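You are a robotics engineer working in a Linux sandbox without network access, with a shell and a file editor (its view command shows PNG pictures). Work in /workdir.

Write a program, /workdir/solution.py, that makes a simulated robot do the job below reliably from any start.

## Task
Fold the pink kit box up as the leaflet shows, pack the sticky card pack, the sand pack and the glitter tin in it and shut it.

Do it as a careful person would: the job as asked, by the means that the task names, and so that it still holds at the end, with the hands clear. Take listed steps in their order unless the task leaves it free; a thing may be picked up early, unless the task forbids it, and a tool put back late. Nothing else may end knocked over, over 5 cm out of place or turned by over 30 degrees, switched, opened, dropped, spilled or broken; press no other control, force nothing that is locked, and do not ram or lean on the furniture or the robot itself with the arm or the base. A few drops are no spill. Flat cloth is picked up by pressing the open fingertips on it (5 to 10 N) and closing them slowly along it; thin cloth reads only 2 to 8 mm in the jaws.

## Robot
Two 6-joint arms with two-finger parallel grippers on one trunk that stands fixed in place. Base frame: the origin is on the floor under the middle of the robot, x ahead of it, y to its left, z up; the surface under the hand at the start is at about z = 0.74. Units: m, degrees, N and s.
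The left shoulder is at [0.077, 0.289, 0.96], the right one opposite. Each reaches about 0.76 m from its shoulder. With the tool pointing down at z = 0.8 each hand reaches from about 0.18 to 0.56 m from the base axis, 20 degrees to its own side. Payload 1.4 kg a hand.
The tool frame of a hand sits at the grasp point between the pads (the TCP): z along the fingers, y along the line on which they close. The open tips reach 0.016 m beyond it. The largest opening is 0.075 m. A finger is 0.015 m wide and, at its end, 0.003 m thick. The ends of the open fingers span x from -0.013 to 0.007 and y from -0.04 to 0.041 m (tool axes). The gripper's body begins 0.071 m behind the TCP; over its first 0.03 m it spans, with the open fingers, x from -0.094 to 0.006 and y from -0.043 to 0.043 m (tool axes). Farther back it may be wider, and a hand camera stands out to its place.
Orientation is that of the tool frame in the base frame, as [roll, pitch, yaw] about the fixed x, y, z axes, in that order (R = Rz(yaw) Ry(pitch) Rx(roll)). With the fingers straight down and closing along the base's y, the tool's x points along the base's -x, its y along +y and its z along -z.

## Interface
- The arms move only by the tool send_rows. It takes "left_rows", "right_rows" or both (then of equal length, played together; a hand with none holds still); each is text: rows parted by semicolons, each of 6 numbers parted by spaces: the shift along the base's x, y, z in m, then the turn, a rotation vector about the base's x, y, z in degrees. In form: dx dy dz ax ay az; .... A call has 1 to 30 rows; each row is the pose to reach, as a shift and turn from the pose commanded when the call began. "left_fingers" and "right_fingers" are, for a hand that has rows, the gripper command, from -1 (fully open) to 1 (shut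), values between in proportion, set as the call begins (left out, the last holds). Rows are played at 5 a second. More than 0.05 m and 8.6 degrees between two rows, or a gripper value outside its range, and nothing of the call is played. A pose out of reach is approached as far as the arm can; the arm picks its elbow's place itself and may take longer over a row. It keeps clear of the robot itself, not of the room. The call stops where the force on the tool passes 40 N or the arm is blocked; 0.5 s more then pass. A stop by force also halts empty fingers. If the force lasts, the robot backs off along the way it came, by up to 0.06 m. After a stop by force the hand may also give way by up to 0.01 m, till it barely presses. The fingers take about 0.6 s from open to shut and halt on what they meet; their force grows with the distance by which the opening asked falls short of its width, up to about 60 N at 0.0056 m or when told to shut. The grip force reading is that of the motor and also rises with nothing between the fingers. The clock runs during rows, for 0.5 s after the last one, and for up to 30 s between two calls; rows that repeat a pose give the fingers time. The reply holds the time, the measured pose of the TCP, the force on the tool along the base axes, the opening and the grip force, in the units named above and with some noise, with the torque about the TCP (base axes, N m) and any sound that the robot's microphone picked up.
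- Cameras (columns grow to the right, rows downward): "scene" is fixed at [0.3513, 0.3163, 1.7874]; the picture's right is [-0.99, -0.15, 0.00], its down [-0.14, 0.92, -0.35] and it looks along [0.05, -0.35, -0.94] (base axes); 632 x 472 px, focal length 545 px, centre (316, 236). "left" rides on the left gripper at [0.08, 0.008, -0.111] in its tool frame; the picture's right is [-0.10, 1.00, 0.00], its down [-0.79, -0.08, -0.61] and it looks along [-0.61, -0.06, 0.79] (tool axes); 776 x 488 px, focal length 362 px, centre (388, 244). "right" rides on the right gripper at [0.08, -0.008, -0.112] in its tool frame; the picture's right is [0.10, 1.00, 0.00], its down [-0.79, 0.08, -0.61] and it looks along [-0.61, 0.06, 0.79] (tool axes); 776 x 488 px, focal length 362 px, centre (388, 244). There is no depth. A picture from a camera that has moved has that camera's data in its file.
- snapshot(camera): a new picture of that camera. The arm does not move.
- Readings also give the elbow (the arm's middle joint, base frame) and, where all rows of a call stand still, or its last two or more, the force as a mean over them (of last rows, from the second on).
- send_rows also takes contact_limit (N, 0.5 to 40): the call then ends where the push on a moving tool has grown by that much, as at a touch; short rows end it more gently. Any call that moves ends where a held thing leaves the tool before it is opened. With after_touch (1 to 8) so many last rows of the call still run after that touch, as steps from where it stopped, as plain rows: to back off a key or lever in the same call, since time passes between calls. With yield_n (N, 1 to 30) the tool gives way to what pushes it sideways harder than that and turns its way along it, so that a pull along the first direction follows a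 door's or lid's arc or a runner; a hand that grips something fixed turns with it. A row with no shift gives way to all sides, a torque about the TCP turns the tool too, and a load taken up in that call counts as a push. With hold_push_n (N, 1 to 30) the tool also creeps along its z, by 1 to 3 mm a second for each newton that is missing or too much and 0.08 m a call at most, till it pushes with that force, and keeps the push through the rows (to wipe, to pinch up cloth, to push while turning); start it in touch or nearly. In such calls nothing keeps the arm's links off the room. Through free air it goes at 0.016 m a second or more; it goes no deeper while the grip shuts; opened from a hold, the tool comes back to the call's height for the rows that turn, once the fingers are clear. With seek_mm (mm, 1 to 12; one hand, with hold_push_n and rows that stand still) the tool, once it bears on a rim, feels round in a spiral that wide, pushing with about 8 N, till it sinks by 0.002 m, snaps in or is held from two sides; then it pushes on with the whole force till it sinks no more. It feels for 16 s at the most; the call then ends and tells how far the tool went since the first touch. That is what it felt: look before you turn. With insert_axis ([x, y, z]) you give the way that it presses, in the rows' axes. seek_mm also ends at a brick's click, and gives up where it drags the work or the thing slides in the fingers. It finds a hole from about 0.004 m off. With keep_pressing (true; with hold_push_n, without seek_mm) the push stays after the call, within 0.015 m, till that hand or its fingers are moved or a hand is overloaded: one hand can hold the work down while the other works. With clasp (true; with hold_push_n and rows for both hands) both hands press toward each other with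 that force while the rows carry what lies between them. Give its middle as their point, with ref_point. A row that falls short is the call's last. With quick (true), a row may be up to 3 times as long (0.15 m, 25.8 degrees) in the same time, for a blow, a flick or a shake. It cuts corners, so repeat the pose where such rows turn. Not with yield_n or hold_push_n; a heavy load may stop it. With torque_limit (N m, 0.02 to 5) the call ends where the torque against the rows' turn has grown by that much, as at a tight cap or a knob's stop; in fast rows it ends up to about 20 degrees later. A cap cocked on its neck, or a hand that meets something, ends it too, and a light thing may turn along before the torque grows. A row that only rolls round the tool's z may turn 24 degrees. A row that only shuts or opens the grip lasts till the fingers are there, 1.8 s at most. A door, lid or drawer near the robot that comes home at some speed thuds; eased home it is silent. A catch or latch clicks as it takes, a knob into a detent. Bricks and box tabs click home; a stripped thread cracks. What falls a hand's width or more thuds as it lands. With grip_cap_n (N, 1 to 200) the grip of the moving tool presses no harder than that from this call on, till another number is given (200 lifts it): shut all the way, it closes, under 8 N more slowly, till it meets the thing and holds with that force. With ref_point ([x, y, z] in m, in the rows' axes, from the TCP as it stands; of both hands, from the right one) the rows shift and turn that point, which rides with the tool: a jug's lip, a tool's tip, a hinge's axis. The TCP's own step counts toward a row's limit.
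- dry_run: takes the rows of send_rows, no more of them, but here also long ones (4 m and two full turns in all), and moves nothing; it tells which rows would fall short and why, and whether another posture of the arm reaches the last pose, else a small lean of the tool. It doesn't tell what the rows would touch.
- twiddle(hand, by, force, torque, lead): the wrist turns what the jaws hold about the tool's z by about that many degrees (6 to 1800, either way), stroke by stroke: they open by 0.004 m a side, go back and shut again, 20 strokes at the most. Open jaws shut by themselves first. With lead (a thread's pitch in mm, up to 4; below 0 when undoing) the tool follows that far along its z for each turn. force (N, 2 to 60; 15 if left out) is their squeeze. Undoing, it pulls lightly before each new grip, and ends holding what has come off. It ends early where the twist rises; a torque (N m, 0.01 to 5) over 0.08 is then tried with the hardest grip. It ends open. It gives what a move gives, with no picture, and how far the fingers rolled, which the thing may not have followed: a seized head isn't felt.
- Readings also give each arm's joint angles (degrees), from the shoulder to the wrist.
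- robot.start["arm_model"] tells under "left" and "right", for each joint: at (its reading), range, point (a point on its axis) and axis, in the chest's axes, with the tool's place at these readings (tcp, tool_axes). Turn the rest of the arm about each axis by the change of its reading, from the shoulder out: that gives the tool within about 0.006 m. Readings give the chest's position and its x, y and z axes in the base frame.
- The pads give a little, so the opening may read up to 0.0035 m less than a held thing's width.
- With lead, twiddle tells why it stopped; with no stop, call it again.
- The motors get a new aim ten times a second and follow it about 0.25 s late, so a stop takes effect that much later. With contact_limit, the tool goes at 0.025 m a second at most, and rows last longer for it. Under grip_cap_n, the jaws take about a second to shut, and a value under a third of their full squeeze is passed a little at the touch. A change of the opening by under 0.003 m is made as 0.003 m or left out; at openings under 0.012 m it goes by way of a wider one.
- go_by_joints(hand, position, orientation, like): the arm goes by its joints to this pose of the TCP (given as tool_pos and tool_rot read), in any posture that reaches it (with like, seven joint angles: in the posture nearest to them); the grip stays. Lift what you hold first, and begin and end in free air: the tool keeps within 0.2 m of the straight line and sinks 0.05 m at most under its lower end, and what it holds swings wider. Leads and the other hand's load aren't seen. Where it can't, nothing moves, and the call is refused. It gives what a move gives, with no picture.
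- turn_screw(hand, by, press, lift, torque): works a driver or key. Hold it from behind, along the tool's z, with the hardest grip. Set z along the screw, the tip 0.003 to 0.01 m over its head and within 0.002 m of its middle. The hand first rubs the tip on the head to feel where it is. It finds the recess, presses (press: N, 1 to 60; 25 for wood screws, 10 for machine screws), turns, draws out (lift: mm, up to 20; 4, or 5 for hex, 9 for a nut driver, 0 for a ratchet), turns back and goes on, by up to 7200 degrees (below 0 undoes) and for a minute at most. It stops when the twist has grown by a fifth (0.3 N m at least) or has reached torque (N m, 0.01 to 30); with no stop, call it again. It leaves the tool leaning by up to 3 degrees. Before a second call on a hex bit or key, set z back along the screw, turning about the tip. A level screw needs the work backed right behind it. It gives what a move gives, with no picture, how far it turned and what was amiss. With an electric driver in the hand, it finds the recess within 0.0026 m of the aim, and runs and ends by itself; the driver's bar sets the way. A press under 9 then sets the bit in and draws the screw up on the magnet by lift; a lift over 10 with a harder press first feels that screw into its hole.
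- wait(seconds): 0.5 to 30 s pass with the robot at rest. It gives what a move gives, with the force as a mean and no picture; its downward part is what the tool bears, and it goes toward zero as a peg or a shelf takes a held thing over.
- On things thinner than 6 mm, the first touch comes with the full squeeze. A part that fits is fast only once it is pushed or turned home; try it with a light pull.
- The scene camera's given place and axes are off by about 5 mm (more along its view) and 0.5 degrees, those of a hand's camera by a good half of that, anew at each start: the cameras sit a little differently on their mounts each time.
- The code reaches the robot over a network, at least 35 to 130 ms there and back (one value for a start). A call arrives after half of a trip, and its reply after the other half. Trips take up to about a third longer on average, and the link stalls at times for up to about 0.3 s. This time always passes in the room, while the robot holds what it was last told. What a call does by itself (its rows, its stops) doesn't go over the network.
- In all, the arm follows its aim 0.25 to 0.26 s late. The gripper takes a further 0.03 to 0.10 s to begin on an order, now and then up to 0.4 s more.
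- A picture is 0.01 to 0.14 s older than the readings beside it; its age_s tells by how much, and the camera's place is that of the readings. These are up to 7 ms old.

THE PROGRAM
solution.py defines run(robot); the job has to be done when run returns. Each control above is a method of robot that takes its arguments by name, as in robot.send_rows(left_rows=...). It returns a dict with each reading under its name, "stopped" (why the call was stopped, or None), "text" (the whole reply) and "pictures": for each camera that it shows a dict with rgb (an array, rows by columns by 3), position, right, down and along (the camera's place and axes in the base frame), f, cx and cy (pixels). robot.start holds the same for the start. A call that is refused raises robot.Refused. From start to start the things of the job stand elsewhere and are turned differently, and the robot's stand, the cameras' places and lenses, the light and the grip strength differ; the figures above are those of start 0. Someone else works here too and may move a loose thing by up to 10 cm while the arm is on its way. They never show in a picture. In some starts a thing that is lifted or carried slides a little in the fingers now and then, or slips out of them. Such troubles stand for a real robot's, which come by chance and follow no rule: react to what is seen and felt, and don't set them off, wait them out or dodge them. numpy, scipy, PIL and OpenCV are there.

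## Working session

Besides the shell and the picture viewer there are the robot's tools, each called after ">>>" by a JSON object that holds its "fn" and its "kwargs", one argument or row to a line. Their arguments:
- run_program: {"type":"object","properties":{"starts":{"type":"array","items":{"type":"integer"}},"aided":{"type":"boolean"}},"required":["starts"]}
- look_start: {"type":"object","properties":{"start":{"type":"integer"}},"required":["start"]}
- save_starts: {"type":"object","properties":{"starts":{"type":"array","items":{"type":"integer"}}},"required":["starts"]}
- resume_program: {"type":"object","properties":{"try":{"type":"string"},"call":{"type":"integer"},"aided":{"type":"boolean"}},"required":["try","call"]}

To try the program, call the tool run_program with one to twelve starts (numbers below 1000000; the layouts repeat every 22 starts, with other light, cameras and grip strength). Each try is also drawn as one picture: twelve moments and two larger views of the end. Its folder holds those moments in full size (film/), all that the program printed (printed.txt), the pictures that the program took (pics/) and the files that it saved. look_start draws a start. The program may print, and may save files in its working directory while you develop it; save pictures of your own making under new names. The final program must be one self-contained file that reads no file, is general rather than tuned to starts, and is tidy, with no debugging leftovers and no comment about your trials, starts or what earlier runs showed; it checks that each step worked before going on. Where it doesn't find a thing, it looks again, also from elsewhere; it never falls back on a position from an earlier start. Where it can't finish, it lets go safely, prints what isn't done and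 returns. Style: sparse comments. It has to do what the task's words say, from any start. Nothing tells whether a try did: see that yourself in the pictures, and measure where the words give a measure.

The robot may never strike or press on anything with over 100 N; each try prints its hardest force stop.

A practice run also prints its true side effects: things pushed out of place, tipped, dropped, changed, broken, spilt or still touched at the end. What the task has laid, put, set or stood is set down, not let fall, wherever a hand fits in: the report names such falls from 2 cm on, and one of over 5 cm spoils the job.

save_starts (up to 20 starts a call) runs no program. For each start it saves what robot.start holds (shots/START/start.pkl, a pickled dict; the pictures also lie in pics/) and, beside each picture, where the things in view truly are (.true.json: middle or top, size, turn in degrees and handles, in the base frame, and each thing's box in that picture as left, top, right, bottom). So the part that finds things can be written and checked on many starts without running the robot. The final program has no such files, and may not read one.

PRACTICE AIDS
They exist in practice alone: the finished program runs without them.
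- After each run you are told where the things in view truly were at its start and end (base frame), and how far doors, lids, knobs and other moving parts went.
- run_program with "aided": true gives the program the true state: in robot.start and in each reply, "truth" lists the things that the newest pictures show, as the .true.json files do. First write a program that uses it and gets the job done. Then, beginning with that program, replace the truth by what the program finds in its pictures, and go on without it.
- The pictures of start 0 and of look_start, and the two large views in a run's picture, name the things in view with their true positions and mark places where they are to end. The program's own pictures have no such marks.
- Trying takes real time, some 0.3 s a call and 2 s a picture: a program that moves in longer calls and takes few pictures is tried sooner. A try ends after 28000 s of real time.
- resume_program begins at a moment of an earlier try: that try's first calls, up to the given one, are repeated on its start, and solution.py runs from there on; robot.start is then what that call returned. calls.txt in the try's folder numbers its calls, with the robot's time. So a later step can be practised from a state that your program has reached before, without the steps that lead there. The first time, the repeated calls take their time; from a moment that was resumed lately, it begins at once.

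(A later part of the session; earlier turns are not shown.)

```bash
cd /workdir && python3 sm.py 090 2>&1 | head -150
```

```text
## 090_start30
#64 clr  | #94 clr  | #126 clr  | #157 sides rs=36>17 ls=38 | #196 sides rs=149>85 rfe=-12 rbe=-13 | #235 sides ls=150>85 lfe=-13 lbe=-14 | #258 ears ls=86 lbe=162>91 | #281 ears rs=87 rbe=162>92 | #304 ears ls=88 lfe=152>86 | #327 ears rfe=144>81 | #349 front rs=88 ls=89 iw=100 wt=94>81 fw=89 rfe=91 lfe=90
    #378 roll_in:1736>fold_front STOP row 2 (left hand): the held thing left the tool (click click) | #406 raise_back bw=35 | #439 wings bw=30 llw=154>90 lf=-1 | #475 wings rlw=153>88 bw=27 | #511 flap bw=24 lf=122>69 | #562 pack  | #598 pack  | #635 pack  | #671 shut bw=91 l=90 lf=112>91 | #709 press_lid bw=87 lf=89 | LEFT [] | END t=1007 real=1131 calls=719 rfe=90 iw=99 wt=80 fw=90 rs=89 lfe=90 ls=89 rbe=91 bw=87 lbe=91 rlw=87 llw=88 l=90 lf=89
## 090_start31
#62 clr  | #94 clr  | #125 clr  | #157 sides rs=36>17 ls=39 | #196 sides rs=149>85 rfe=-12 rbe=-12 | #235 sides ls=150>85 lfe=-14 lbe=-14 | #258 ears ls=86 lbe=159>89 | #281 ears rs=85 rbe=162>91 | #304 ears ls=86 lfe=142>80 | #327 ears rs=85 rfe=148>84 [#329 r err -2 1 -0 lfe+12] [#338 lr err 0 1 -0 lfe+10] [#349 slr err -1 1 -1 rfe-89] | #350 ears rs=85 rfe=139>84 [#352 r err -1 1 -1 rfe-20 lfe+11] [#361 lr err 0 0 0 rfe-20] [#372 slr err -2 2 -0 rfe-87] | #373 ears rs=85 rfe=133>84 [#375 r err -2 1 -0 rfe-87 lfe+10] [#384 lr err 0 1 0 rfe-87] | #396 front rs=88 iw=101 wt=96>80 fw=90 rfe=90 lfe=91 ls=90
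    #424 roll_in:1736>fold_front STOP row 2 (left hand): the held thing left the tool
    #428 roll_in:1736>fold_front STOP row 2 (left hand): the held thing left the tool (click click) | #456 raise_back bw=35 iw=99 | #489 wings llw=154>89 bw=34 lf=-4 | #525 wings rlw=154>88 bw=30 | #561 flap bw=21 lf=122>68 | #597 pack bw=23 | #633 pack  | #670 pack  | #706 shut wt=82 iw=96 bw=91 l=92 lf=115>88 | #743 press_lid  | LEFT [] | END t=1070 real=1212 calls=753 iw=95 wt=84 fw=89 rfe=90 lfe=90 rs=89 ls=89 bw=90 rbe=91 lbe=90 l=92 llw=88 rlw=88 lf=88
## 090_start34
#61 clr  | #91 clr  | #123 clr  | #155 sides rs=38 ls=35>17 | #194 sides rs=149>85 rfe=-12 rbe=-13 | #221 sides ls=149>85 lfe=-13 lbe=-13 [#235 l err -1 -1 1 ls+72] | #260 ears ls=85 lbe=163>92 | #283 ears rs=85 rbe=161>91 | #306 ears ls=86 lfe=147>83 | #329 ears rs=85 rfe=136>77 | #351 front rs=91 fw=89 wt=95>81 iw=100 rfe=89 lfe=90 ls=89 [#371 lr err 1 0 0 rfe-11]
    #382 roll_in:1736>fold_front STOP row 2 (left hand): the held thing left the tool (click click) | #408 raise_back bw=35 | #441 wings llw=154>89 bw=31 lf=-1 | #477 wings rlw=154>88 bw=30 | #513 flap bw=24 lf=122>69 | #548 pack  | #583 pack  | #620 pack  | #654 shut bw=89 l=90 lf=114>91 | #691 press_lid  | LEFT [] | END t=969 real=1089 calls=701 rfe=90 rs=90 fw=89 wt=80 iw=99 rbe=89 bw=87 lfe=90 rlw=88 ls=89 l=90 lbe=92 llw=88 lf=89
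## 090_start37
#62 clr  | #75 clr  | #106 clr  | #137 sides ls=36>17 rs=38 | #176 sides rs=149>85 rbe=-13 rfe=-12 | #203 sides ls=150>85 lbe=-14 lfe=-13 | #238 ears ls=85 lbe=162>91 | #261 ears rs=87 rbe=161>91 | #284 ears rs=85 ls=86 lfe=142>80 | #307 ears rs=87 rfe=140>79 | #330 front rs=89 fw=89 wt=95>80 iw=100 ls=89 lfe=90 rfe=89
    #361 roll_in:1736>fold_front STOP row 2 (left hand): the held thing left the tool (click click) | #389 raise_back bw=35 | #422 wings llw=153>89 lf=-1 bw=32 | #458 wings rlw=153>88 bw=30 | #493 flap lf=122>68 bw=24 | #529 pack  | #564 pack  | #598 pack  | #632 shut l=92 bw=91 lf=114>89 | #669 press_lid  | LEFT [] | END t=936 real=1073 calls=679 llw=88 lbe=91 l=92 lf=89 bw=90 ls=89 rlw=88 rbe=91 rs=89 lfe=90 fw=89 rfe=90 wt=80 iw=98
## 090_start38
#64 clr  | #96 clr  | #127 clr  | #159 sides rs=38 ls=36>17 | #197 sides rs=149>85 rfe=-12 rbe=-12 | #224 sides ls=150>85 lfe=-14 lbe=-14 | #259 ears ls=87 lbe=163>92 | #282 ears rs=85 rbe=156>88 | #305 ears lfe=141>80 | #328 ears rs=87 rfe=128>72 [#350 slr err 0 0 -0 rfe-78] | #351 ears rfe=132>76 [#353 r err 0 -1 -1 rfe-15] | #374 front rs=85 wt=27 lfe=100>79 ls=86 [#394 lr err 1 1 0 wt-10] [#433 slr err 0 1 -0 iw+11 wt-12] | #434 front rs=85 wt=25 lfe=100>79 ls=86 [#436 r err -1 -2 -1 wt-12 iw+11] [#445 lr err 2 3 0 wt-14] [#493 slr err 0 1 -0 iw+10 wt-10] | #494 front  | halted | END t=662 real=757 calls=494 fw=6 rfe=76 wt=25 iw=-0 rs=85 lfe=79 ls=86 bw=0 rbe=88 lbe=92 l=-0 llw=1 rlw=0 lf=0
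## 090_start39
#64 clr  | #96 clr  | #109 clr  | #141 sides  | #164 sides ls=33>16 rs=39 | #203 sides  | #217 sides  | #231 sides  | #245 sides  | #259 sides  | halted | END t=386 real=350 calls=259 lfe=0 ls=16 fw=0 wt=-0 iw=-0 lbe=1 bw=-0 rfe=0 rs=38 llw=1 rbe=0 l=-0 lf=0 rlw=0
## 090_start40
#59 clr  | #91 clr  | #123 clr  | #155 sides rs=36>17 ls=38 | #194 sides rs=149>85 rfe=-12 rbe=-13 [#229 slr err -1 -1 0 lf+127] | #230 sides ls=151>86 lfe=-15 lbe=-16 [#252 slr err 0 1 -0 lf+128] | #253 ears ls=87 lbe=158>90 [#255 l err 1 2 -0 lf+128] [#264 rl err 1 0 -0 lf+128] [#275 slr err -1 0 0 lf+129] | #276 ears rs=85 rbe=156>88 [#278 l err 0 -1 -0 lf+129] [#298 slr err -1 0 -1 lf+129] | #299 ears lfe=148>84 [#321 slr err 0 0 -1 lf+129] | #322 ears rs=85 rfe=144>82 [#344 slr err -1 0 0 lf+128 llw+130] | #345 front rs=88 fw=89 wt=94>80 iw=100 rfe=90 lfe=90 ls=90 (click click) [#398 slr err -2 -1 0 lf+128 rlw+75 l+12 llw+131 bw+135] | #399 pack  [#426 slr err 1 -2 0 lf+128 rlw+75 l+12 llw+131 bw+135] [#434 slr err 1 -1 -0 lf+128 rlw+75 l+13 llw+131 bw+135] | #435 pack  [#460 slr err 0 0 -0 lf+129 rlw+75 l+13 llw+131 bw+135] [#468 slr err 1 0 -0 lf+129 rlw+76 l+13 llw+131 bw+135] | #469 pack lbe=77 [#496 slr err 2 -1 -0 lf+129 rlw+76 l+13 llw+131 bw+134 lbe+14] [#504 slr err 1 -2 -0 lf+129 rlw+76 l+13 llw+131 bw+134 lbe+13] | #505 shut fw=91 [#507 l err 2 0 -0 lbe+13 bw+137 lf+129 rlw+76 l+106] [#515 LOOK FAILED look:1263>reach] [#516 rls err 2 -1 0 lbe+11 bw+154 l+108 rlw+76 llw+131] [#519 rl err 0 0 -0 lbe+11 bw+156 l+109 rlw+76 llw+131] [#525 l err 2 2 -1 lbe+11 bw+99 l+78 llw+131 rlw+76] [#545 slr err -1 -2 -1 lf+91 rlw+78 l+76 llw+131 bw+104 lbe+10] | #546 press_lid  [#548 l err 0 -2 -1 bw+104 lf+91 rlw+78 l+75] [#556 slr err -1 -2 -0 lf+91 rlw+78 l+85 llw+131 bw+94] | LEFT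 [] | END t=798 real=845 calls=556 rfe=90 fw=90 wt=80 iw=99 rs=90 lfe=90 rbe=88 ls=89 bw=0 lbe=77 rlw=1 l=0 llw=0 lf=-0
## 090_start41
#63 clr  | #94 clr  | #126 clr  | #157 sides ls=24>5
    !!! FAILED the fingertip slid off the blank's edge fold_sides:1675>lever:1649
    | #190 sides ls=35>17 rs=38 | #229 sides rs=149>84 rfe=-12 rbe=-12 | #256 sides ls=150>85 lfe=-14 lbe=-14 | #291 ears ls=85 lbe=158>90 | #314 ears rs=85 rbe=161>91 | #336 ears ls=86 lfe=146>83 | #359 ears rs=85 rfe=145>82 [#381 slr err -2 0 -0 rfe+17] | #382 front rs=88 iw=101 wt=94>80 fw=89 rfe=90 lfe=90 ls=90 [#384 r err -1 0 -1 rfe+17] [#391 lr err 3 0 0 rfe+16]
    #410 roll_in:1736>fold_front STOP row 2 (left hand): the held thing left the tool
    #412 roll_in:1736>fold_front STOP row 2 (left hand): the held thing left the tool (click click) | #436 raise_back bw=35 | #469 wings bw=32 llw=154>89 lf=-4 | #505 wings rlw=154>88 bw=28 | #541 flap bw=23 lf=122>69 | #577 pack  | #612 pack  | #649 pack  | #683 shut bw=91 l=91 lf=115>90 [#719 slr err -2 -1 -0 wt+10 iw-10] | #720 press_lid  [#722 l err 2 -2 -0 wt+10 iw-10] [#730 slr err -1 0 0 wt+10 iw-10] | LEFT [] | END t=1027 real=1149 calls=730 iw=100 wt=79 fw=90 rfe=90 rs=90 lfe=90 ls=89 bw=90 rbe=90 lbe=90 l=91 llw=88 lf=89 rlw=88
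## 090_start44
#65 clr  [#68 spot sp None NONE] | #102 clr  | #134 clr  | #166 sides  | #188 sides ls=39 rs=36>17 | #226 sides ls=87>49 | #246 sides rs=150>85 rfe=-13 rbe=-13 | #284 sides ls=150>85 lfe=-14 lbe=-14 | #306 ears ls=86 lbe=164>93 | #329 ears rs=85 rbe=155>88 | #352 ears ls=86 lfe=141>80 | #375 ears ls=87 rs=85 rfe=133>75 | #417 front rs=85 wt=24 lfe=102>80 ls=84 [#437 lr err 0 2 -1 wt-10] [#476 slr err -1 0 0 iw+10 wt-12] | #477 front rs=85 wt=28 lfe=103>80 ls=86 [#479 r err -2 -2 -0 wt-12] [#488 lr err 0 2 0 iw+10 wt-12] [#497 lr err -1 2 -1 wt-10] [#536 slr err -1 1 -0 iw+11 wt-12] | #537 front  | halted | END t=754 real=869 calls=537 lfe=80 iw=-1 wt=28 fw=4 ls=84 rfe=75 lbe=92 bw=-0 rs=85 rbe=88 llw=1 l=0 lf=0 rlw=1
## 090_start50
#61 clr  | #93 clr  | #125 clr  | #157 sides  | #171 sides ls=35>17 rs=39 | #210 sides rs=88>47 | #230 sides rs=149>85 rfe=-12 rbe=-12 | #257 sides ls=150>86 lfe=-14 lbe=-15 | #292 ears ls=86 lbe=161>91 | #315 ears rs=85 rbe=163>92 | #338 ears ls=86 lfe=147>83 | #361 ears rs=87 rfe=146>83 | #384 front rs=88 iw=103 wt=95>75 fw=90 lfe=90 ls=89 rfe=89
    #413 roll_in:1736>fold_front STOP row 2 (left hand): the held thing left the tool
    #416 roll_in:1736>fold_front STOP row 2 (left hand): the held thing left the tool
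    #418 roll_in:1736>fold_front STOP row 1 (left hand): the held thing left the tool [#446 slr err -2 0 0 wt-11] | #447 press_tabs iw=98 wt=81 (click click) | #459 raise_back bw=35 | #488 wings llw=154>89 bw=32 lf=-1 | #524 wings rlw=152>88 bw=27 | #560 flap bw=23 lf=122>69 | #593 pack  | #629 pack  | #666 pack  | #702 shut bw=90 l=90 lf=117>90 [#718 l err -4 7 -1 ] [#738 slr err -1 0 0 bw+11 l-13] | #739 press_lid bw=87 rbe=89 lf=88 | LEFT [] | END t=1115 real=1217 calls=749 lfe=90 iw=98 wt=81 fw=89 ls=89 rfe=90 lbe=91 rs=89 bw=87 rbe=89 llw=88 l=92 lf=88 rlw=88
## 090_start51
  [#23 learn left False 1.00] [#33 learn left False 0.95] | #74 clr  | #106 clr  | #138 clr  | #170 sides  [#180 rl err 0 0 -1 rbe-15] | #193 sides ls=34>16 rs=39 | #232 sides  | #246 sides rs=88>47 | #266 sides rs=149>84 rfe=-11 rbe=-12 | #292 sides ls=150>86 lfe=-13 lbe=-13 | #331 ears lbe=166>94 | #354 ears rs=84 rbe=146>82 | #377 ears lfe=145>82 | #400 ears rs=85 rfe=131>74 | #423 front rs=85 wt=27 lfe=100>82 ls=86 [#482 slr err -2 3 0 iw+12 wt-12] | #483 front rs=85 lfe=100>82 ls=86 [#485 r err 0 -1 -0 wt-12] [#493 lr err 0 3 0 iw+12 wt-12] [#541 slr err -2 2 -0 iw+10] | #542 front  | halted | END t=740 real=845 calls=542 lfe=82 ls=86 fw=4 wt=28 iw=-0 lbe=94 bw=-0 rfe=74 rs=85 llw=1 rbe=82 l=-0 lf=0 rlw=0
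## 090_start65
#67 clr 
    !!! FAILED the sand pack has been moved clear_table:2105>park:2085>transfer:2051
    | #84 clr  | #112 clr  | #141 clr  | #173 sides  | #187 sides rs=38 ls=36>17 | #226 sides rs=149>85 rbe=-13 rfe=-13 | #253 sides ls=150>85 lbe=-15 lfe=-14 [#267 l err 2 -1 -1 ls+72] | #292 ears ls=88 lbe=162>91 | #315 ears ls=86 rs=85 rbe=148>84 | #338 ears ls=88 lfe=141>80 | #361 ears ls=86 rs=85 rfe=126>70 [#383 slr err -1 1 -0 rfe+16] | #384 front rs=85 wt=30 lfe=104>80 ls=86 [#386 r err -2 -1 -1 rfe+16] [#395 lr err 1 4 1 rfe+16] [#404 lr err 1 5 0 rfe+15 wt-15 iw+10] [#443 slr err 0 2 0 iw+14 wt-14 rfe+15] | #444 front rs=85 wt=33 lfe=102>80 ls=86 [#446 r err -1 -1 -1 rfe+15 wt-14 iw+14] [#455 lr err 0 6 0 iw+13 rfe+15 wt-15] [#464 lr err 0 4 -0 rfe+15 wt-14 iw+11] [#503 slr err 0 2 0 iw+13 wt-14 rfe+15] | #504 front  | halted | END t=693 real=775 calls=504 rs=85 rbe=84 rfe=70 bw=-0 fw=1 wt=33 rlw=0 iw=-0 ls=86 l=0 lbe=91 llw=1 lfe=80 lf=-0
```

```bash
cd /workdir && wc -l src/*.py && cat src/g_fold.py
```

```text
   475 src/a_arm.py
   146 src/b_box.py
   258 src/c_eye.py
   163 src/d_poses.py
   131 src/e_sight.py
   206 src/f_bench.py
   525 src/g_fold.py
   267 src/h_pack.py
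  2171 total


# How the front wall may stand after a try: locked, sprung back from that, or only raised.
FRONT_WALLS = [dict(zip(('front wall', 'wall top', 'inner wall'), angles))
               for angles in ((89, 80, 99), (52, 52, 60), (52, 50, 44), (52, 40, 10), (58, 4, 4))]
LOCKED = {**FRONT_WALLS[0], **{name + panel: 89 for name in NAME.values() for panel in ('side', 'front ear')}}
LEANS = [(0, 0), *product((18, 36), (0, -45, 45, -90, 90))]


def best(options):
    return max(options, key=lambda option: option[0], default=(-np.inf, None))


def ranked(options):
    return sorted(options, key=lambda option: -option[0])


def offset(place, goal):
    """How far a place is from another; up to 1 it is there."""
    return max(np.hypot(place[0] - goal[0], place[1] - goal[1]) / .018, abs(wrap(place[2] - goal[2])) / 5)


@cache
def strain(grip, place, act, angle=84):
    """What an act of a grip costs with the box at a place; more the nearer the arm is to its limits."""
    box = Box.lying(*place, {name + 'side': angle if angle > 30 else 45 for name in NAME.values()})
    poses = {'take': lambda: grip.approach(box) + [grip.pose(box)] + grip.scoop(box) * (angle <= 30),
             'carry': lambda: [grip.pose(box).lifted(10)],
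             'release': lambda: [grip.pose(box).back(55)],
             'fold': lambda: [grip.pose(box, 153), grip.pose(box, 120)]}[act]()
    ease = grip.arm.ease(poses, 30 if act in ('take', 'release') else 5, least=0) - (2 if act == 'fold' else 0)
    return np.inf if ease <= 0 else max(0, 10 - ease) ** 2 / 10 + 3 * max(0, 4 - ease) ** 2


class Carrier(Bench):
    """Takes the box by a wall and turns it to where the hands can work on it."""

    def angle(self, crease):
        return self.box.angles[crease]

    def corners(self):
        return self.box.local(np.vstack(self.box.outlines())) / 1000

    def open_sides(self):
        return tuple(s for s in NAME if self.angle(NAME[s] + 'side') < 68)

    def grips(self):
        if self.angle('inner wall') > 60:
            return [Grip(arm, 0, camera, lean) for arm, camera, lean in product(self.arms, (1, -1), (8, 24))]
        return [Grip(arm, s, camera, lean) for arm, s, camera, lean in product(self.arms, NAME, (1, -1), (0, 10, 27, 39))
                if lean < 30 or s not in self.open_sides()]

    @staticmethod
    def dragging(arm, points, rolls=(0,)):
        """The easiest axes for a fingertip that goes along these points, and their ease."""
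        path = [points[0] + UP * .06, *points, points[-1] + UP * .06]
        leans = [(tilt + abs(roll) / 9, leaning(arm.hand, points[len(points) // 2], tilt, azimuth, roll))
                 for (tilt, azimuth), roll in product([*LEANS, (50, 0), (18, 180), (36, 180)], rolls)]
        return best((min(arm.ease([Aim(at, axes) for at in path], 0, least=0), 12) - tilt / 12, axes) for tilt, axes in leans)

    def drag_plan(self, gain, spins):
        """The way that the box slides, and the fingertips that press on it: each with its arm, its spot and its axes."""
        middle, yaw, found = self.box.at(BLANK_MIDDLE), self.box.yaw(), (-np.inf, None)
        spots = sorted([(0, -30, 1.2), (0, 170, 1.2)], key=lambda spot: -self.box.at(spot)[1])
        for spin, x, y in product(spins, (.4, .43, .46), (-.08, -.02, .03)):
            shift = np.array([x, y, middle[2]]) - middle
            boxes = [Box(middle + shift * t - rot_z(yaw + spin * t) @ BLANK_MIDDLE / 1000, rot_z(yaw + spin * t), self.box.angles)
                     for t in np.linspace(0, 1, 11)]
            cost, worth = abs(spin) / 30 + 10 * norm(shift), cache(lambda: gain(boxes[7]))
            for team in [list(zip(self.arms, spots))] if spin else [[(arm, (0, 0, 1.2))] for arm in self.arms] * bool(norm(shift) > .04):
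                eases, leans = zip(*[self.dragging(arm, [box.at(spot) for box in boxes[::2]]) for arm, spot in team])
                ease, fingers = min(eases), [(*member, axes) for member, axes in zip(team, leans)]
                if ease > 0 and spin:
                    ease = min(ease, *(500 * between(*[arm.shapes(Aim(box.at(spot), axes), 0) for arm, spot, axes in fingers]) - 12
                                       for box in boxes[::2]))
                if ease > max(0, found[0] + cost):
                    found = best([found, (min(ease, worth()) - cost, (boxes, fingers))])
        if found[1] is None:
            raise Failed('the hands can\'t slide the box')
        return found[1]

    def drag(self, gain, spins=(0,)):
        """Slides the box under one fingertip, or turns it under two, to where the gain is greatest."""
        boxes, fingers = self.drag_plan(gain, spins)
        paths = {}
        for arm, spot, axes in fingers:
            self.reach(arm, lambda: Aim(self.box.at(spot), axes).lifted(60), 0)
            start = self.land(arm, Aim(self.box.at(spot), axes))
            arm.move(start.pressing(9))
            shifts = np.array([box.at(spot) - boxes[0].at(spot) for box in boxes])
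            pulls = 5.4 * unit(np.gradient(shifts, axis=0)) - 9 * UP
            paths[arm] = [start.moved(shift, pull) for shift, pull in zip(shifts, pulls)] + [start.moved(shifts[-1])]
        self.link.together(paths, zip(*paths.values()), .012)
        self.box = boxes[7]
        self.link.together(paths, [[arm.aim.lifted(60) for arm in paths]])

    def neighbours(self, goal):
        """Places for the box, each with those that it can go on to; from outside the zone it first goes straight in."""
        corners, start = self.corners(), self.box.lie()
        grid = product(np.arange(.34, .54, .03), np.arange(-.13, .13, .04), range(-180, 180, 15))
        places = {tuple(np.round(zoned(Box.lying(*place), corners).lie(), 2)) for place in grid}
        way = np.array(zoned(self.box, corners).lie()) - start
        entry = [tuple(start + way * t) for t in np.linspace(0, 1, int(norm(way[:2]) / .04 + 1.8))]
        places = np.array([*places, goal, entry[-1]])
        steps = np.hypot(cdist(places[:, :2], places[:, :2]) / .04, wrap(places[:, None, 2] - places[:, 2]) / 15)
        near = {tuple(place): [(tuple(places[k]), row[k]) for k in np.nonzero(row < 1.5)[0]] for place, row in zip(places, steps)}
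        return {**near, **{place: [(then, 1)] for place, then in zip(entry, entry[1:])}}

    def strokes(self, goal, held, last):
        """The states by which the box gets to the goal with its sides folded: place, grip and open sides."""
        near, grips, order = self.neighbours(goal), self.grips() + [last] * bool(last), count()
        angles = {s: int(np.ceil(self.angle(NAME[s] + 'side'))) for s in NAME}
        queue, seen = [(0, 0, 0, [(self.box.lie(), held, self.open_sides())])], set()
        while queue:
            _, _, cost, path = heappop(queue)
            place, grip, flat = state = path[-1]
            if state in seen:
                continue
            seen.add(state)
            if not flat and grip == last and (place == goal or len(path) < 3 and offset(place, goal) < .4):
                return path
            if grip is None:
                moves = [((place, each, flat), 30 + 25 * self.missed[each] * (len(path) == 1)
                          + strain(each, place, 'take', angles[each.s] if each.s in flat else 84)) for each in grips]
            else:
                moves = [((other, grip, flat), step * (1 + strain(grip, other, 'carry') / 3)) for other, step in near[place] if step]
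                moves.append(((place, None, flat), strain(grip, place, 'release')))
                if grip.s in flat:
                    moves.append(((place, grip, tuple(s for s in flat if s != grip.s)), strain(grip, place, 'fold')))
            for state, step in moves:
                if step < np.inf and state not in seen:
                    ahead = abs(wrap(state[0][2] - goal[2])) / 15 + 30 * sum(s != (state[1] or [0, 0])[1] for s in state[2])
                    heappush(queue, (cost + step + ahead, next(order), cost + step, path + [state]))
        return None

    def carry(self, grip, places):
        arm, route = grip.arm, [Box.lying(*place, self.box.angles) for place in places]
        if len(route) > 1:
            lift = 6 if self.angle('back wall') > 20 else 14
            self.box = route[len(route) // 2]
            arm.move(arm.aim.lifted(lift), *[grip.pose(box).lifted(lift) for box in route], step=.025, holding=True)
            self.box = route[-1]
            arm.settle()
            arm.move(grip.pose(self.box))

    def scoop(self, grip):
        """Bends up a side that lies too low for a deep grip."""
        arm = grip.arm
        self.reach(arm, lambda: grip.scoop(self.box)[0], 26)
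        _, before, under = grip.scoop(self.box)
        arm.move(before)
        arm.settle()
        arm.move(under, step=.015)
        arm.move(grip.pose(self.box, 36), grip=0, step=.005)
        self.pinch(arm)
        self.expect({NAME[grip.s] + 'side': 48})
        arm.move(*[grip.pose(self.box, angle).lifted(9) for angle in (50, 75, 100, 75)], grip.pose(self.box, 48).lifted(3), step=.01)
        self.release(arm, 30, 40)

    def take(self, grip, press=0):
        arm = grip.arm
        if grip.s and self.angle(NAME[grip.s] + 'side') <= 30:
            self.scoop(grip)
        self.reach(arm, lambda: grip.approach(self.box)[0], 30)
        _, before, around = grip.approach(self.box)
        arm.move(before)
        arm.move(around, step=.015)
        arm.settle()
        self.pinch(arm, *((1, 5) if grip.s else (5, 12)))
        arm.move(grip.pose(self.box).pressing(press), step=.01)

    def overfold(self, grip):
        grip.arm.move(*[grip.pose(self.box, angle).pressing(3) for angle in np.linspace(88, 151, 8)])
        self.link.wait(3)
        grip.arm.move(*[grip.pose(self.box, angle) for angle in np.linspace(151, 88, 5)])
        self.expect({NAME[grip.s] + 'side': 84, **{NAME[grip.s] + end + 'ear': -9 for end in END.values()}})

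    def stroke(self, goal, last=None):
        """Does what one grip can do towards the goal; tells whether it still holds the box, as the last grip does."""
        path = self.strokes(goal, None, last)
        if path is None:
            return self.drag(lambda box: -100 * norm(box.centre[:2] - goal[:2]))
        grip = path[1][1]
        self.missed[grip] += 1
        self.take(grip)
        self.missed.clear()
        path = self.strokes(goal, grip, last) or path[1:]
        held = list(takewhile(lambda state: state[1], path))
        for k, (_, states) in enumerate(groupby(held, lambda state: state[2])):
            if k:
                self.overfold(grip)
            self.carry(grip, [state[0] for state in states])
        if len(held) < len(path):
            self.release(grip.arm)
        return len(held) == len(path)

    def bring(self, goal, last=None, slack=1):
        for _ in range(6):
            if not last and offset(self.box.lie(), goal) <= slack or self.stroke(goal, last):
                return
            self.inspect()
        raise Failed('the box doesn\'t get to its place')

    def hold_at(self, goal, lean, along=0):
        """The left hand takes the front wall and holds the box down at this place."""
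        self.bring(goal, Grip(self.left, 0, 1, lean, along))
        self.left.move(self.left.aim.pressing(6))


class Folder(Carrier):
    """The folds, in the leaflet's order. Card springs back, so each is bent well past its angle."""

    def lever_plan(self, box):
        """The easiest way for one hand to lift a side's edge while the other holds the opposite side down."""
        options, found = [], (0, None)
        for s in NAME:
            x, _, z = np.vstack(levered(box, s, 36).outlines()).T
            if np.any((x < STAND + .005) & (z > TABLE + .025)):
                continue
            for arm, camera, lean in product(self.arms, (1, -1), (0, 12, -12, 25)):
                poses = lever_poses(box, s, camera, lean)
                cost = abs(lean) / 6 + 100 * max(0, .3 - poses[0].p[0]) + self.random.uniform(0, .5)
                options.append((min(arm.ease(poses, 75, least=0), 14) - cost, Grip(arm, s, camera, lean), poses))
        for ease, grip, poses in ranked(options)[:5]:
            if ease <= found[0]:
                break
            holder, shapes = self.other(grip.arm), [grip.arm.shapes(pose, 75) for pose in poses[:4]]
            for y, (tilt, azimuth), roll in product((0, -30, 30), LEANS, (0, -60, 60)):
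                at = box.at((-93 * grip.s, y, 1.2))
                aim = Aim(at, leaning(holder.hand, at, tilt, azimuth, roll), -18 * UP)
                value = min(holder.ease([aim, aim.lifted(50)], 0, least=0), ease) - abs(y) / 10
                if value > found[0]:
                    holding = holder.shapes(aim, 0)
                    above = holding[0][:, 2] > TABLE + .03
                    value = min(value, *(500 * between(holding, each) - 8 for each in shapes), *(
                        800 * np.min((levered(box, grip.s, angle).distance(holding[0]) - RADII)[above]) - 2 for angle in (24, 36)))
                    found = best([found, (value, (grip, box.local(at), box.R.T @ aim.R))])
        return found

    def lever(self, grip, hold_at, hold_axes):
        """Lifts a side's edge with a fingertip, bends the opposite crease by it, and grips the raised side."""
        arm, holder, s = grip.arm, self.other(grip.arm), grip.s

        def edge(point, tilt=8, force=ZERO):
            return on_edge(self.box, s, grip.camera, grip.lean, point, tilt, force)
        self.reach(holder, lambda: self.box.aim(hold_at, hold_axes).lifted(50), 0)
        held = self.land(holder, self.box.aim(hold_at, hold_axes)).pressing(18)
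        holder.move(held)
        self.reach(arm, lambda: edge((131 * s, 0, 60)), 75)
        landed = low = self.land(arm, edge((131 * s, 0, -1.2)))
        inwards = -s * self.box.R[:, 0]
        # As the joints turn back, their friction may lift the tip off the table.
        for way in (.002, .004):
            arm.move(low.moved(inwards * way, -3 * UP))
            low = low.lifted(min(0, landed.p[2] - arm.where()[2]) * 1000)
        arm.move(*[low.moved(inwards * .01, inwards * push - 3 * UP) for push in (2, 4, 6, 8, 8)], step=.003)
        touch = np.array([self.box.local(arm.where())[0], 0, self.box.local(landed.p)[2]])
        arm.take_aim(edge(touch, force=-8 * s * X - 2.5 * UP))

        def lifting(angle, push=8):
            along, across = np.array([s * cos(angle), 0, sin(angle)]), np.array([-s * sin(angle), 0, cos(angle)])
            aim = edge(touch + (along - s * X) * 197.5, np.interp(angle, [12, 26], [8, 4]), across * min(1, angle / 20) - along * push)
            return aim, held.moved(force=held.force - .4 * aim.force * [1, 1, 0])
        self.link.together((arm, holder), [lifting(0)])
        self.link.together((arm, holder), map(lifting, np.r_[.6, 1.2, 2, 3.2, 4.6, np.linspace(7, 26, 9)]))
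        self.link.wait(2)
        slid = norm(arm.where() - arm.aim.p) > .01
        self.link.together((arm, holder), [lifting(12), lifting(10, 0), (edge(touch + (20 * s, 0, 35)), held)], step=.015)
        if slid:
            raise Failed('the fingertip slid off the blank\'s edge')
        under = [edge(swung(s, angle, radius), 40, UP * angle / 8)
                 for angle, radius in ((8, 222), (1.3, 213), (1.5, 190), (10, 178), (20, 178), (31, 178))]
        arm.move(*under[:2], step=.02)
        arm.settle()
        arm.move(*under[2:], step=.015)
        flat, opposite = self.box, NAME[-s] + 'side'
        arm.move(grip.pose(flat.tipped(opposite, 34), 12).pressing(-4), step=.012, grip=0)
        self.link.wait(1.5)
        self.pinch(arm)
        self.box = flat.tipped(opposite, 34)
        holder.move(held.moved(), held.back(60))
        self.rest(holder)
        self.box = flat
        self.expect({opposite: 14, NAME[s] + 'side': 45})
        arm.move(*[grip.pose(flat.tipped(opposite, 34 * (1 - t)), 12 + 76 * t).lifted(4) for t in np.linspace(.2, 1, 5)],
                 grip.pose(flat, 48).lifted(4), step=.02)
        self.release(arm, 30, 40)

    def fold_sides(self):
        lower, higher = sorted(self.angle(name + 'side') for name in NAME.values())
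        if lower > 6 or higher > 30:
            return self.stroke(MIDDLE)
        ease, plan = self.lever_plan(self.box)
        if ease < 2:
            return self.drag(lambda box: self.lever_plan(box)[0] or -8 * abs(cos(box.yaw())), (0, -25, 25, -45, 45, -65, 65))
        self.lever(*plan)

    def open_ears(self):
        return [(s, end) for end, s in product((1, -1), NAME) if self.angle(NAME[s] + END[end] + 'ear') < 72]

    def fold_ears(self):
        s, end = self.open_ears()[0]
        arm = self.right if end > 0 else self.left
        self.bring(MIDDLE)
        self.take(Grip(self.other(arm), s, -end, 30, -40 if end > 0 else 30), 8)

        def pushing(angle, off=5):
            return on_ear(self.box.bent({NAME[s] + 'side': 88}), s, end, angle, off)
        self.reach(arm, lambda: pushing(-11, 14).lifted(45), 0)
        arm.move(pushing(-11, 14), *map(pushing, np.linspace(-11, 159 + 2 * end, 18)))
        self.expect({NAME[s] + END[end] + 'ear': 90})
        self.link.wait(2.5)
        arm.move(*map(pushing, (135, 115, 95, 75)), pushing(75).lifted(50))
        self.release(self.other(arm))

    def front_locked(self):
        return self.angle('front wall') > 80 and self.angle('wall top') + self.angle('inner wall') > 150

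    def lift_under(self, holder, arm, axes, outside, inside, lift):
        """The holder lifts the box, the other hand's shut fingers go under its end, and the box is set down on them."""
        held = holder.aim
        self.reach(arm, lambda: self.box.aim((0, outside, 70), axes), 0)
        holder.move(held.lifted(lift), step=.02, holding=True)
        arm.move(self.box.aim((0, outside, 8), axes))
        arm.settle()
        arm.move(self.box.aim((0, inside, 8), axes))
        holder.move(held.moved(), held, step=.01)

    def raise_front(self):
        """Stands the front wall up, with the left hand behind it; gives how far the inner wall is rolled over."""
        arm, holder = self.left, self.right
        raised, rolled = self.angle('front wall'), self.angle('wall top') + self.angle('inner wall')
        if raised > 25 and rolled > 35:
            self.reach(arm, lambda: backing_front(self.box, 35).back(45), 62)
            arm.move(backing_front(self.box, 35), backing_front(self.box, 0).moved(force=self.box.R[:, 1] * 5), step=.012)
            self.expect({'front wall': 86})
            return 105 if rolled > 85 else 75
        if raised < 25:
            self.lift_under(holder, arm, from_front(57), -195, -150, 40)
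        else:
            self.reach(arm, lambda: behind_front(self.box, raised - 15).back(40), 0)
        arm.move(*[behind_front(self.box, angle) for angle in range(15, 91, 15) if angle > raised - 25], step=.02)
        self.expect({'front wall': 86, 'wall top': 6, 'inner wall': 6})
        self.look(arm, holder, moved=3)
        return 0

    def fold_front(self):
        self.bring(MIDDLE)
        self.take(Grip(self.right, 1, 1, 30, 30), 8)
        self.roll_in(self.raise_front())

    def roll_in(self, start):
        arm = self.left
        self.expect(*FRONT_WALLS)
        for angle in range(start, 166, 15):
            aim, gap = rolling(self.box, angle)
            arm.move(aim, grip=gap, step=.006)
        for _ in range(3):
            self.squeeze()
            if self.seat_tabs():
                break
        self.release(arm, 30, 50)
        self.release(self.right)
        self.note_lock()

    def squeeze(self):
        """Shuts the double wall; a pull helps its tabs over the base."""
        arm, closed = self.left, rolling(self.box, 180)[0]
        closed = closed.lifted(min(0, arm.where()[2] - closed.p[2]) * 1000)
        for pull, cap in ((4, 30), (10, 50), (16, 50)):
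            with suppress(Failed):
                arm.move(closed.pressing(-pull), grip=0, grip_cap_n=cap)
                arm.grip(0)
            if arm.gap() < 10:
                break

    def seat_tabs(self):
        """Presses on the pinched wall while the grip eases, which drags the tabs into their slots; tells if they caught."""
        arm, pinched = self.left, self.left.aim

        def here():
            return pinched.lifted((arm.where()[2] - pinched.p[2]) * 1000)
        for cap in (30, 24, 20, 17, 14, 12):
            if not self.tabs_home():
                with suppress(Failed):
                    arm.move(here().pressing(23), grip=0, grip_cap_n=cap)
                    arm.grip(0)
        arm.move(here(), grip=0, grip_cap_n=4)
        arm.grip(0)
        return arm.gap() < 11

    def note_lock(self):
        if self.tabs_home():
            self.fast = set(LOCKED)
            self.box = self.box.bent(LOCKED)
            self.otherwise.clear()

    def press_tabs(self):
        """Presses on the wall's top; failing that, pinches the wall, which brings the tabs over their slots again."""
        if not self.front_locked():
            return self.fold_front()
        arm = self.left
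        self.expect(*FRONT_WALLS)

        def on_top():
            return self.box.aim((0, -65.5, 47), frame(-UP, X))
        self.bring(MIDDLE, slack=3)
        self.reach(arm, lambda: on_top().lifted(35), 0)
        landed = self.land(arm, on_top())
        for push in (12, 19, 25, 30):
            if not self.tabs_home():
                arm.move(*[landed.pressing(push)] * 3)
        arm.move(landed, landed.lifted(40))
        if not self.tabs_home():
            self.hold_at(MIDDLE, 8)
            self.seat_tabs()
            self.release(arm, 30, 50)
        self.note_lock()

    def tabs_home(self):
        return self.link.sounds.count('click') >= 2

    def raise_back(self):
        arm = self.right
        self.hold_at(MIDDLE, 8)
        self.lift_under(self.left, arm, from_behind(55, 25), 300, 255, 35)
        arm.move(*[behind_lid(self.box, *angles, 143, 1.6) for angles in (
            (12, 8), (30, 13), (45, 14), (60, 15), (75, 16), (90, 18), (70, 10))],
                 behind_lid(self.box, 45, 2, 143, 0), behind_lid(self.box, 28, 0, 143, 0), step=.025)
        self.expect({'back wall': 36, 'lid': 2})
        arm.move(arm.aim.back(50))
        self.release(self.left, 30, 50)

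    def bend(self, pose, start, peak, rest):
        """The right hand takes a panel of the lid, bends it over and lets it come back."""
        arm = self.right
        self.reach(arm, lambda: pose(start).back(50), 32 if start < 45 else 18)
        arm.move(pose(start).back(35))
        arm.move(pose(start), step=.02)
        arm.settle()
        self.pinch(arm)
        arm.move(*map(pose, np.linspace(start, peak, 12)[1:]))
        self.link.wait(2.5)
        arm.move(*map(pose, np.linspace(peak, rest, 5)))
        self.release(arm, 24, 45)

    def open_wings(self):
        return [s for s in NAME if self.angle(NAME[s] + 'lid wing') < 73]

    def fold_wings(self):
        if self.angle('back wall') < 16:
            return self.raise_back()
        s = self.open_wings()[0]
        wing = NAME[s] + 'lid wing'
        self.hold_at(WING_PLACE[s], 16)
        self.bend(lambda angle: on_wing(self.box, s, angle), max(20, self.angle(wing)), 156, 88)
        self.expect({wing: 87})
        self.release(self.left, 30, 50)

    def fold_flap(self):
        if self.angle('back wall') < 16:
            return self.raise_back()
        self.hold_at(MIDDLE, 8, -25)
        self.bend(lambda angle: on_flap(self.box, np.interp(angle, [0, 90], [self.angle('back wall'), 20]), angle),
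                  self.angle('lid flap'), 122, 70)
        self.expect({'lid flap': 69, 'back wall': 28})
        self.release(self.left, 30, 50)

    def shut(self):
        arm, backer = self.left, self.right
        self.bring(MIDDLE)
        self.reach(arm, lambda: on_rim(self.box, 40), 10)
        arm.move(self.land(arm, on_rim(self.box)).moved(force=self.box.R @ [0, 5, -20]))
        held = arm.aim

        def under_lid():
            return behind_lid(self.box, max(self.angle('back wall') - 14, 8), 0, 112, 0)
        self.reach(backer, lambda: under_lid().back(50), 0)
        box = self.box
        backer.move(under_lid(), *[behind_lid(box, *angles, 112) for angles in ((35, 6), (50, 10), (62, 12))], step=.025)
        backer.move(*[spanning(box, *angles, 4) for angles in ((60, 8), (75, 12), (90, 16), (90, 32), (90, 45))], step=.012, grip=66)
        backer.move(backing(box, force=[0, -2, -4]), step=.008)
        self.expect({'back wall': 90, 'lid': 45})
        arm.move(held.moved(), on_rim(box, 10), on_rim(box, 14, -105), step=.015)
        above = tucking(box, 90, 135, 22, -9)
        arm.move(above.moved(box.R @ [0, -.07, .02]), grip=42)
        self.look(arm, moved=5)
        box, backed = self.box, backer.aim
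        above = tucking(box, 90, 135, 22, -9)
        arm.move(above.lifted(20))
        arm.move(above, tucking(box, 89, 157, 20), step=.01)
        arm.settle()
        for angle, beyond, push in ((157, 8, 2), (157, 2, 4), (157, -4, 5), (162, -5, 5), (167, -5, 5), (168, 14, 0)):
            aim = tucking(box, 88, angle, beyond, push=push)
            self.link.together((arm, backer), [(aim if push else aim.pressing(3), backed.moved(force=box.R[:, 1] * -max(push, 1)))], .006)
        self.box = Box(box.at((0, -7, 0)), box.R, box.angles)
        self.expect({'back wall': 89, 'lid': 90, 'lid flap': 91, 'wall top': 89, 'inner wall': 90})
        arm.move(on_lid(self.box, 14, 22).pressing(3), step=.005)
        self.press_home(22)
        backer.move(backing(box, 84), backing(box, 84).back(50))
        arm.move(on_lid(self.box, 50, 22), step=.015)

    def press_home(self, finger):
        """The left hand presses the lid till it lies level with the walls."""
        arm, level = self.left, on_lid(self.box, 0, finger)
        for push in range(4, 32, 3):
            arm.move(*[level.pressing(push)] * 2, step=.005)
            if arm.where()[2] < level.p[2] + .0005:
                break
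        self.link.wait(2)

    def press_lid(self):
        self.reach(self.left, lambda: on_lid(self.box, 55), 0)
        self.left.move(on_lid(self.box, 20))
        self.press_home(0)
        self.expect({'back wall': 89, 'lid': 91})
        self.left.move(on_lid(self.box, 50), step=.015)
        self.pressed = True

    def lid_gap(self):
        """By how many degrees the lid stands open."""
        return 180 - self.angle('back wall') - self.angle('lid')

    def tucked(self):
        return self.angle('back wall') > 80 and self.lid_gap() < 11
```

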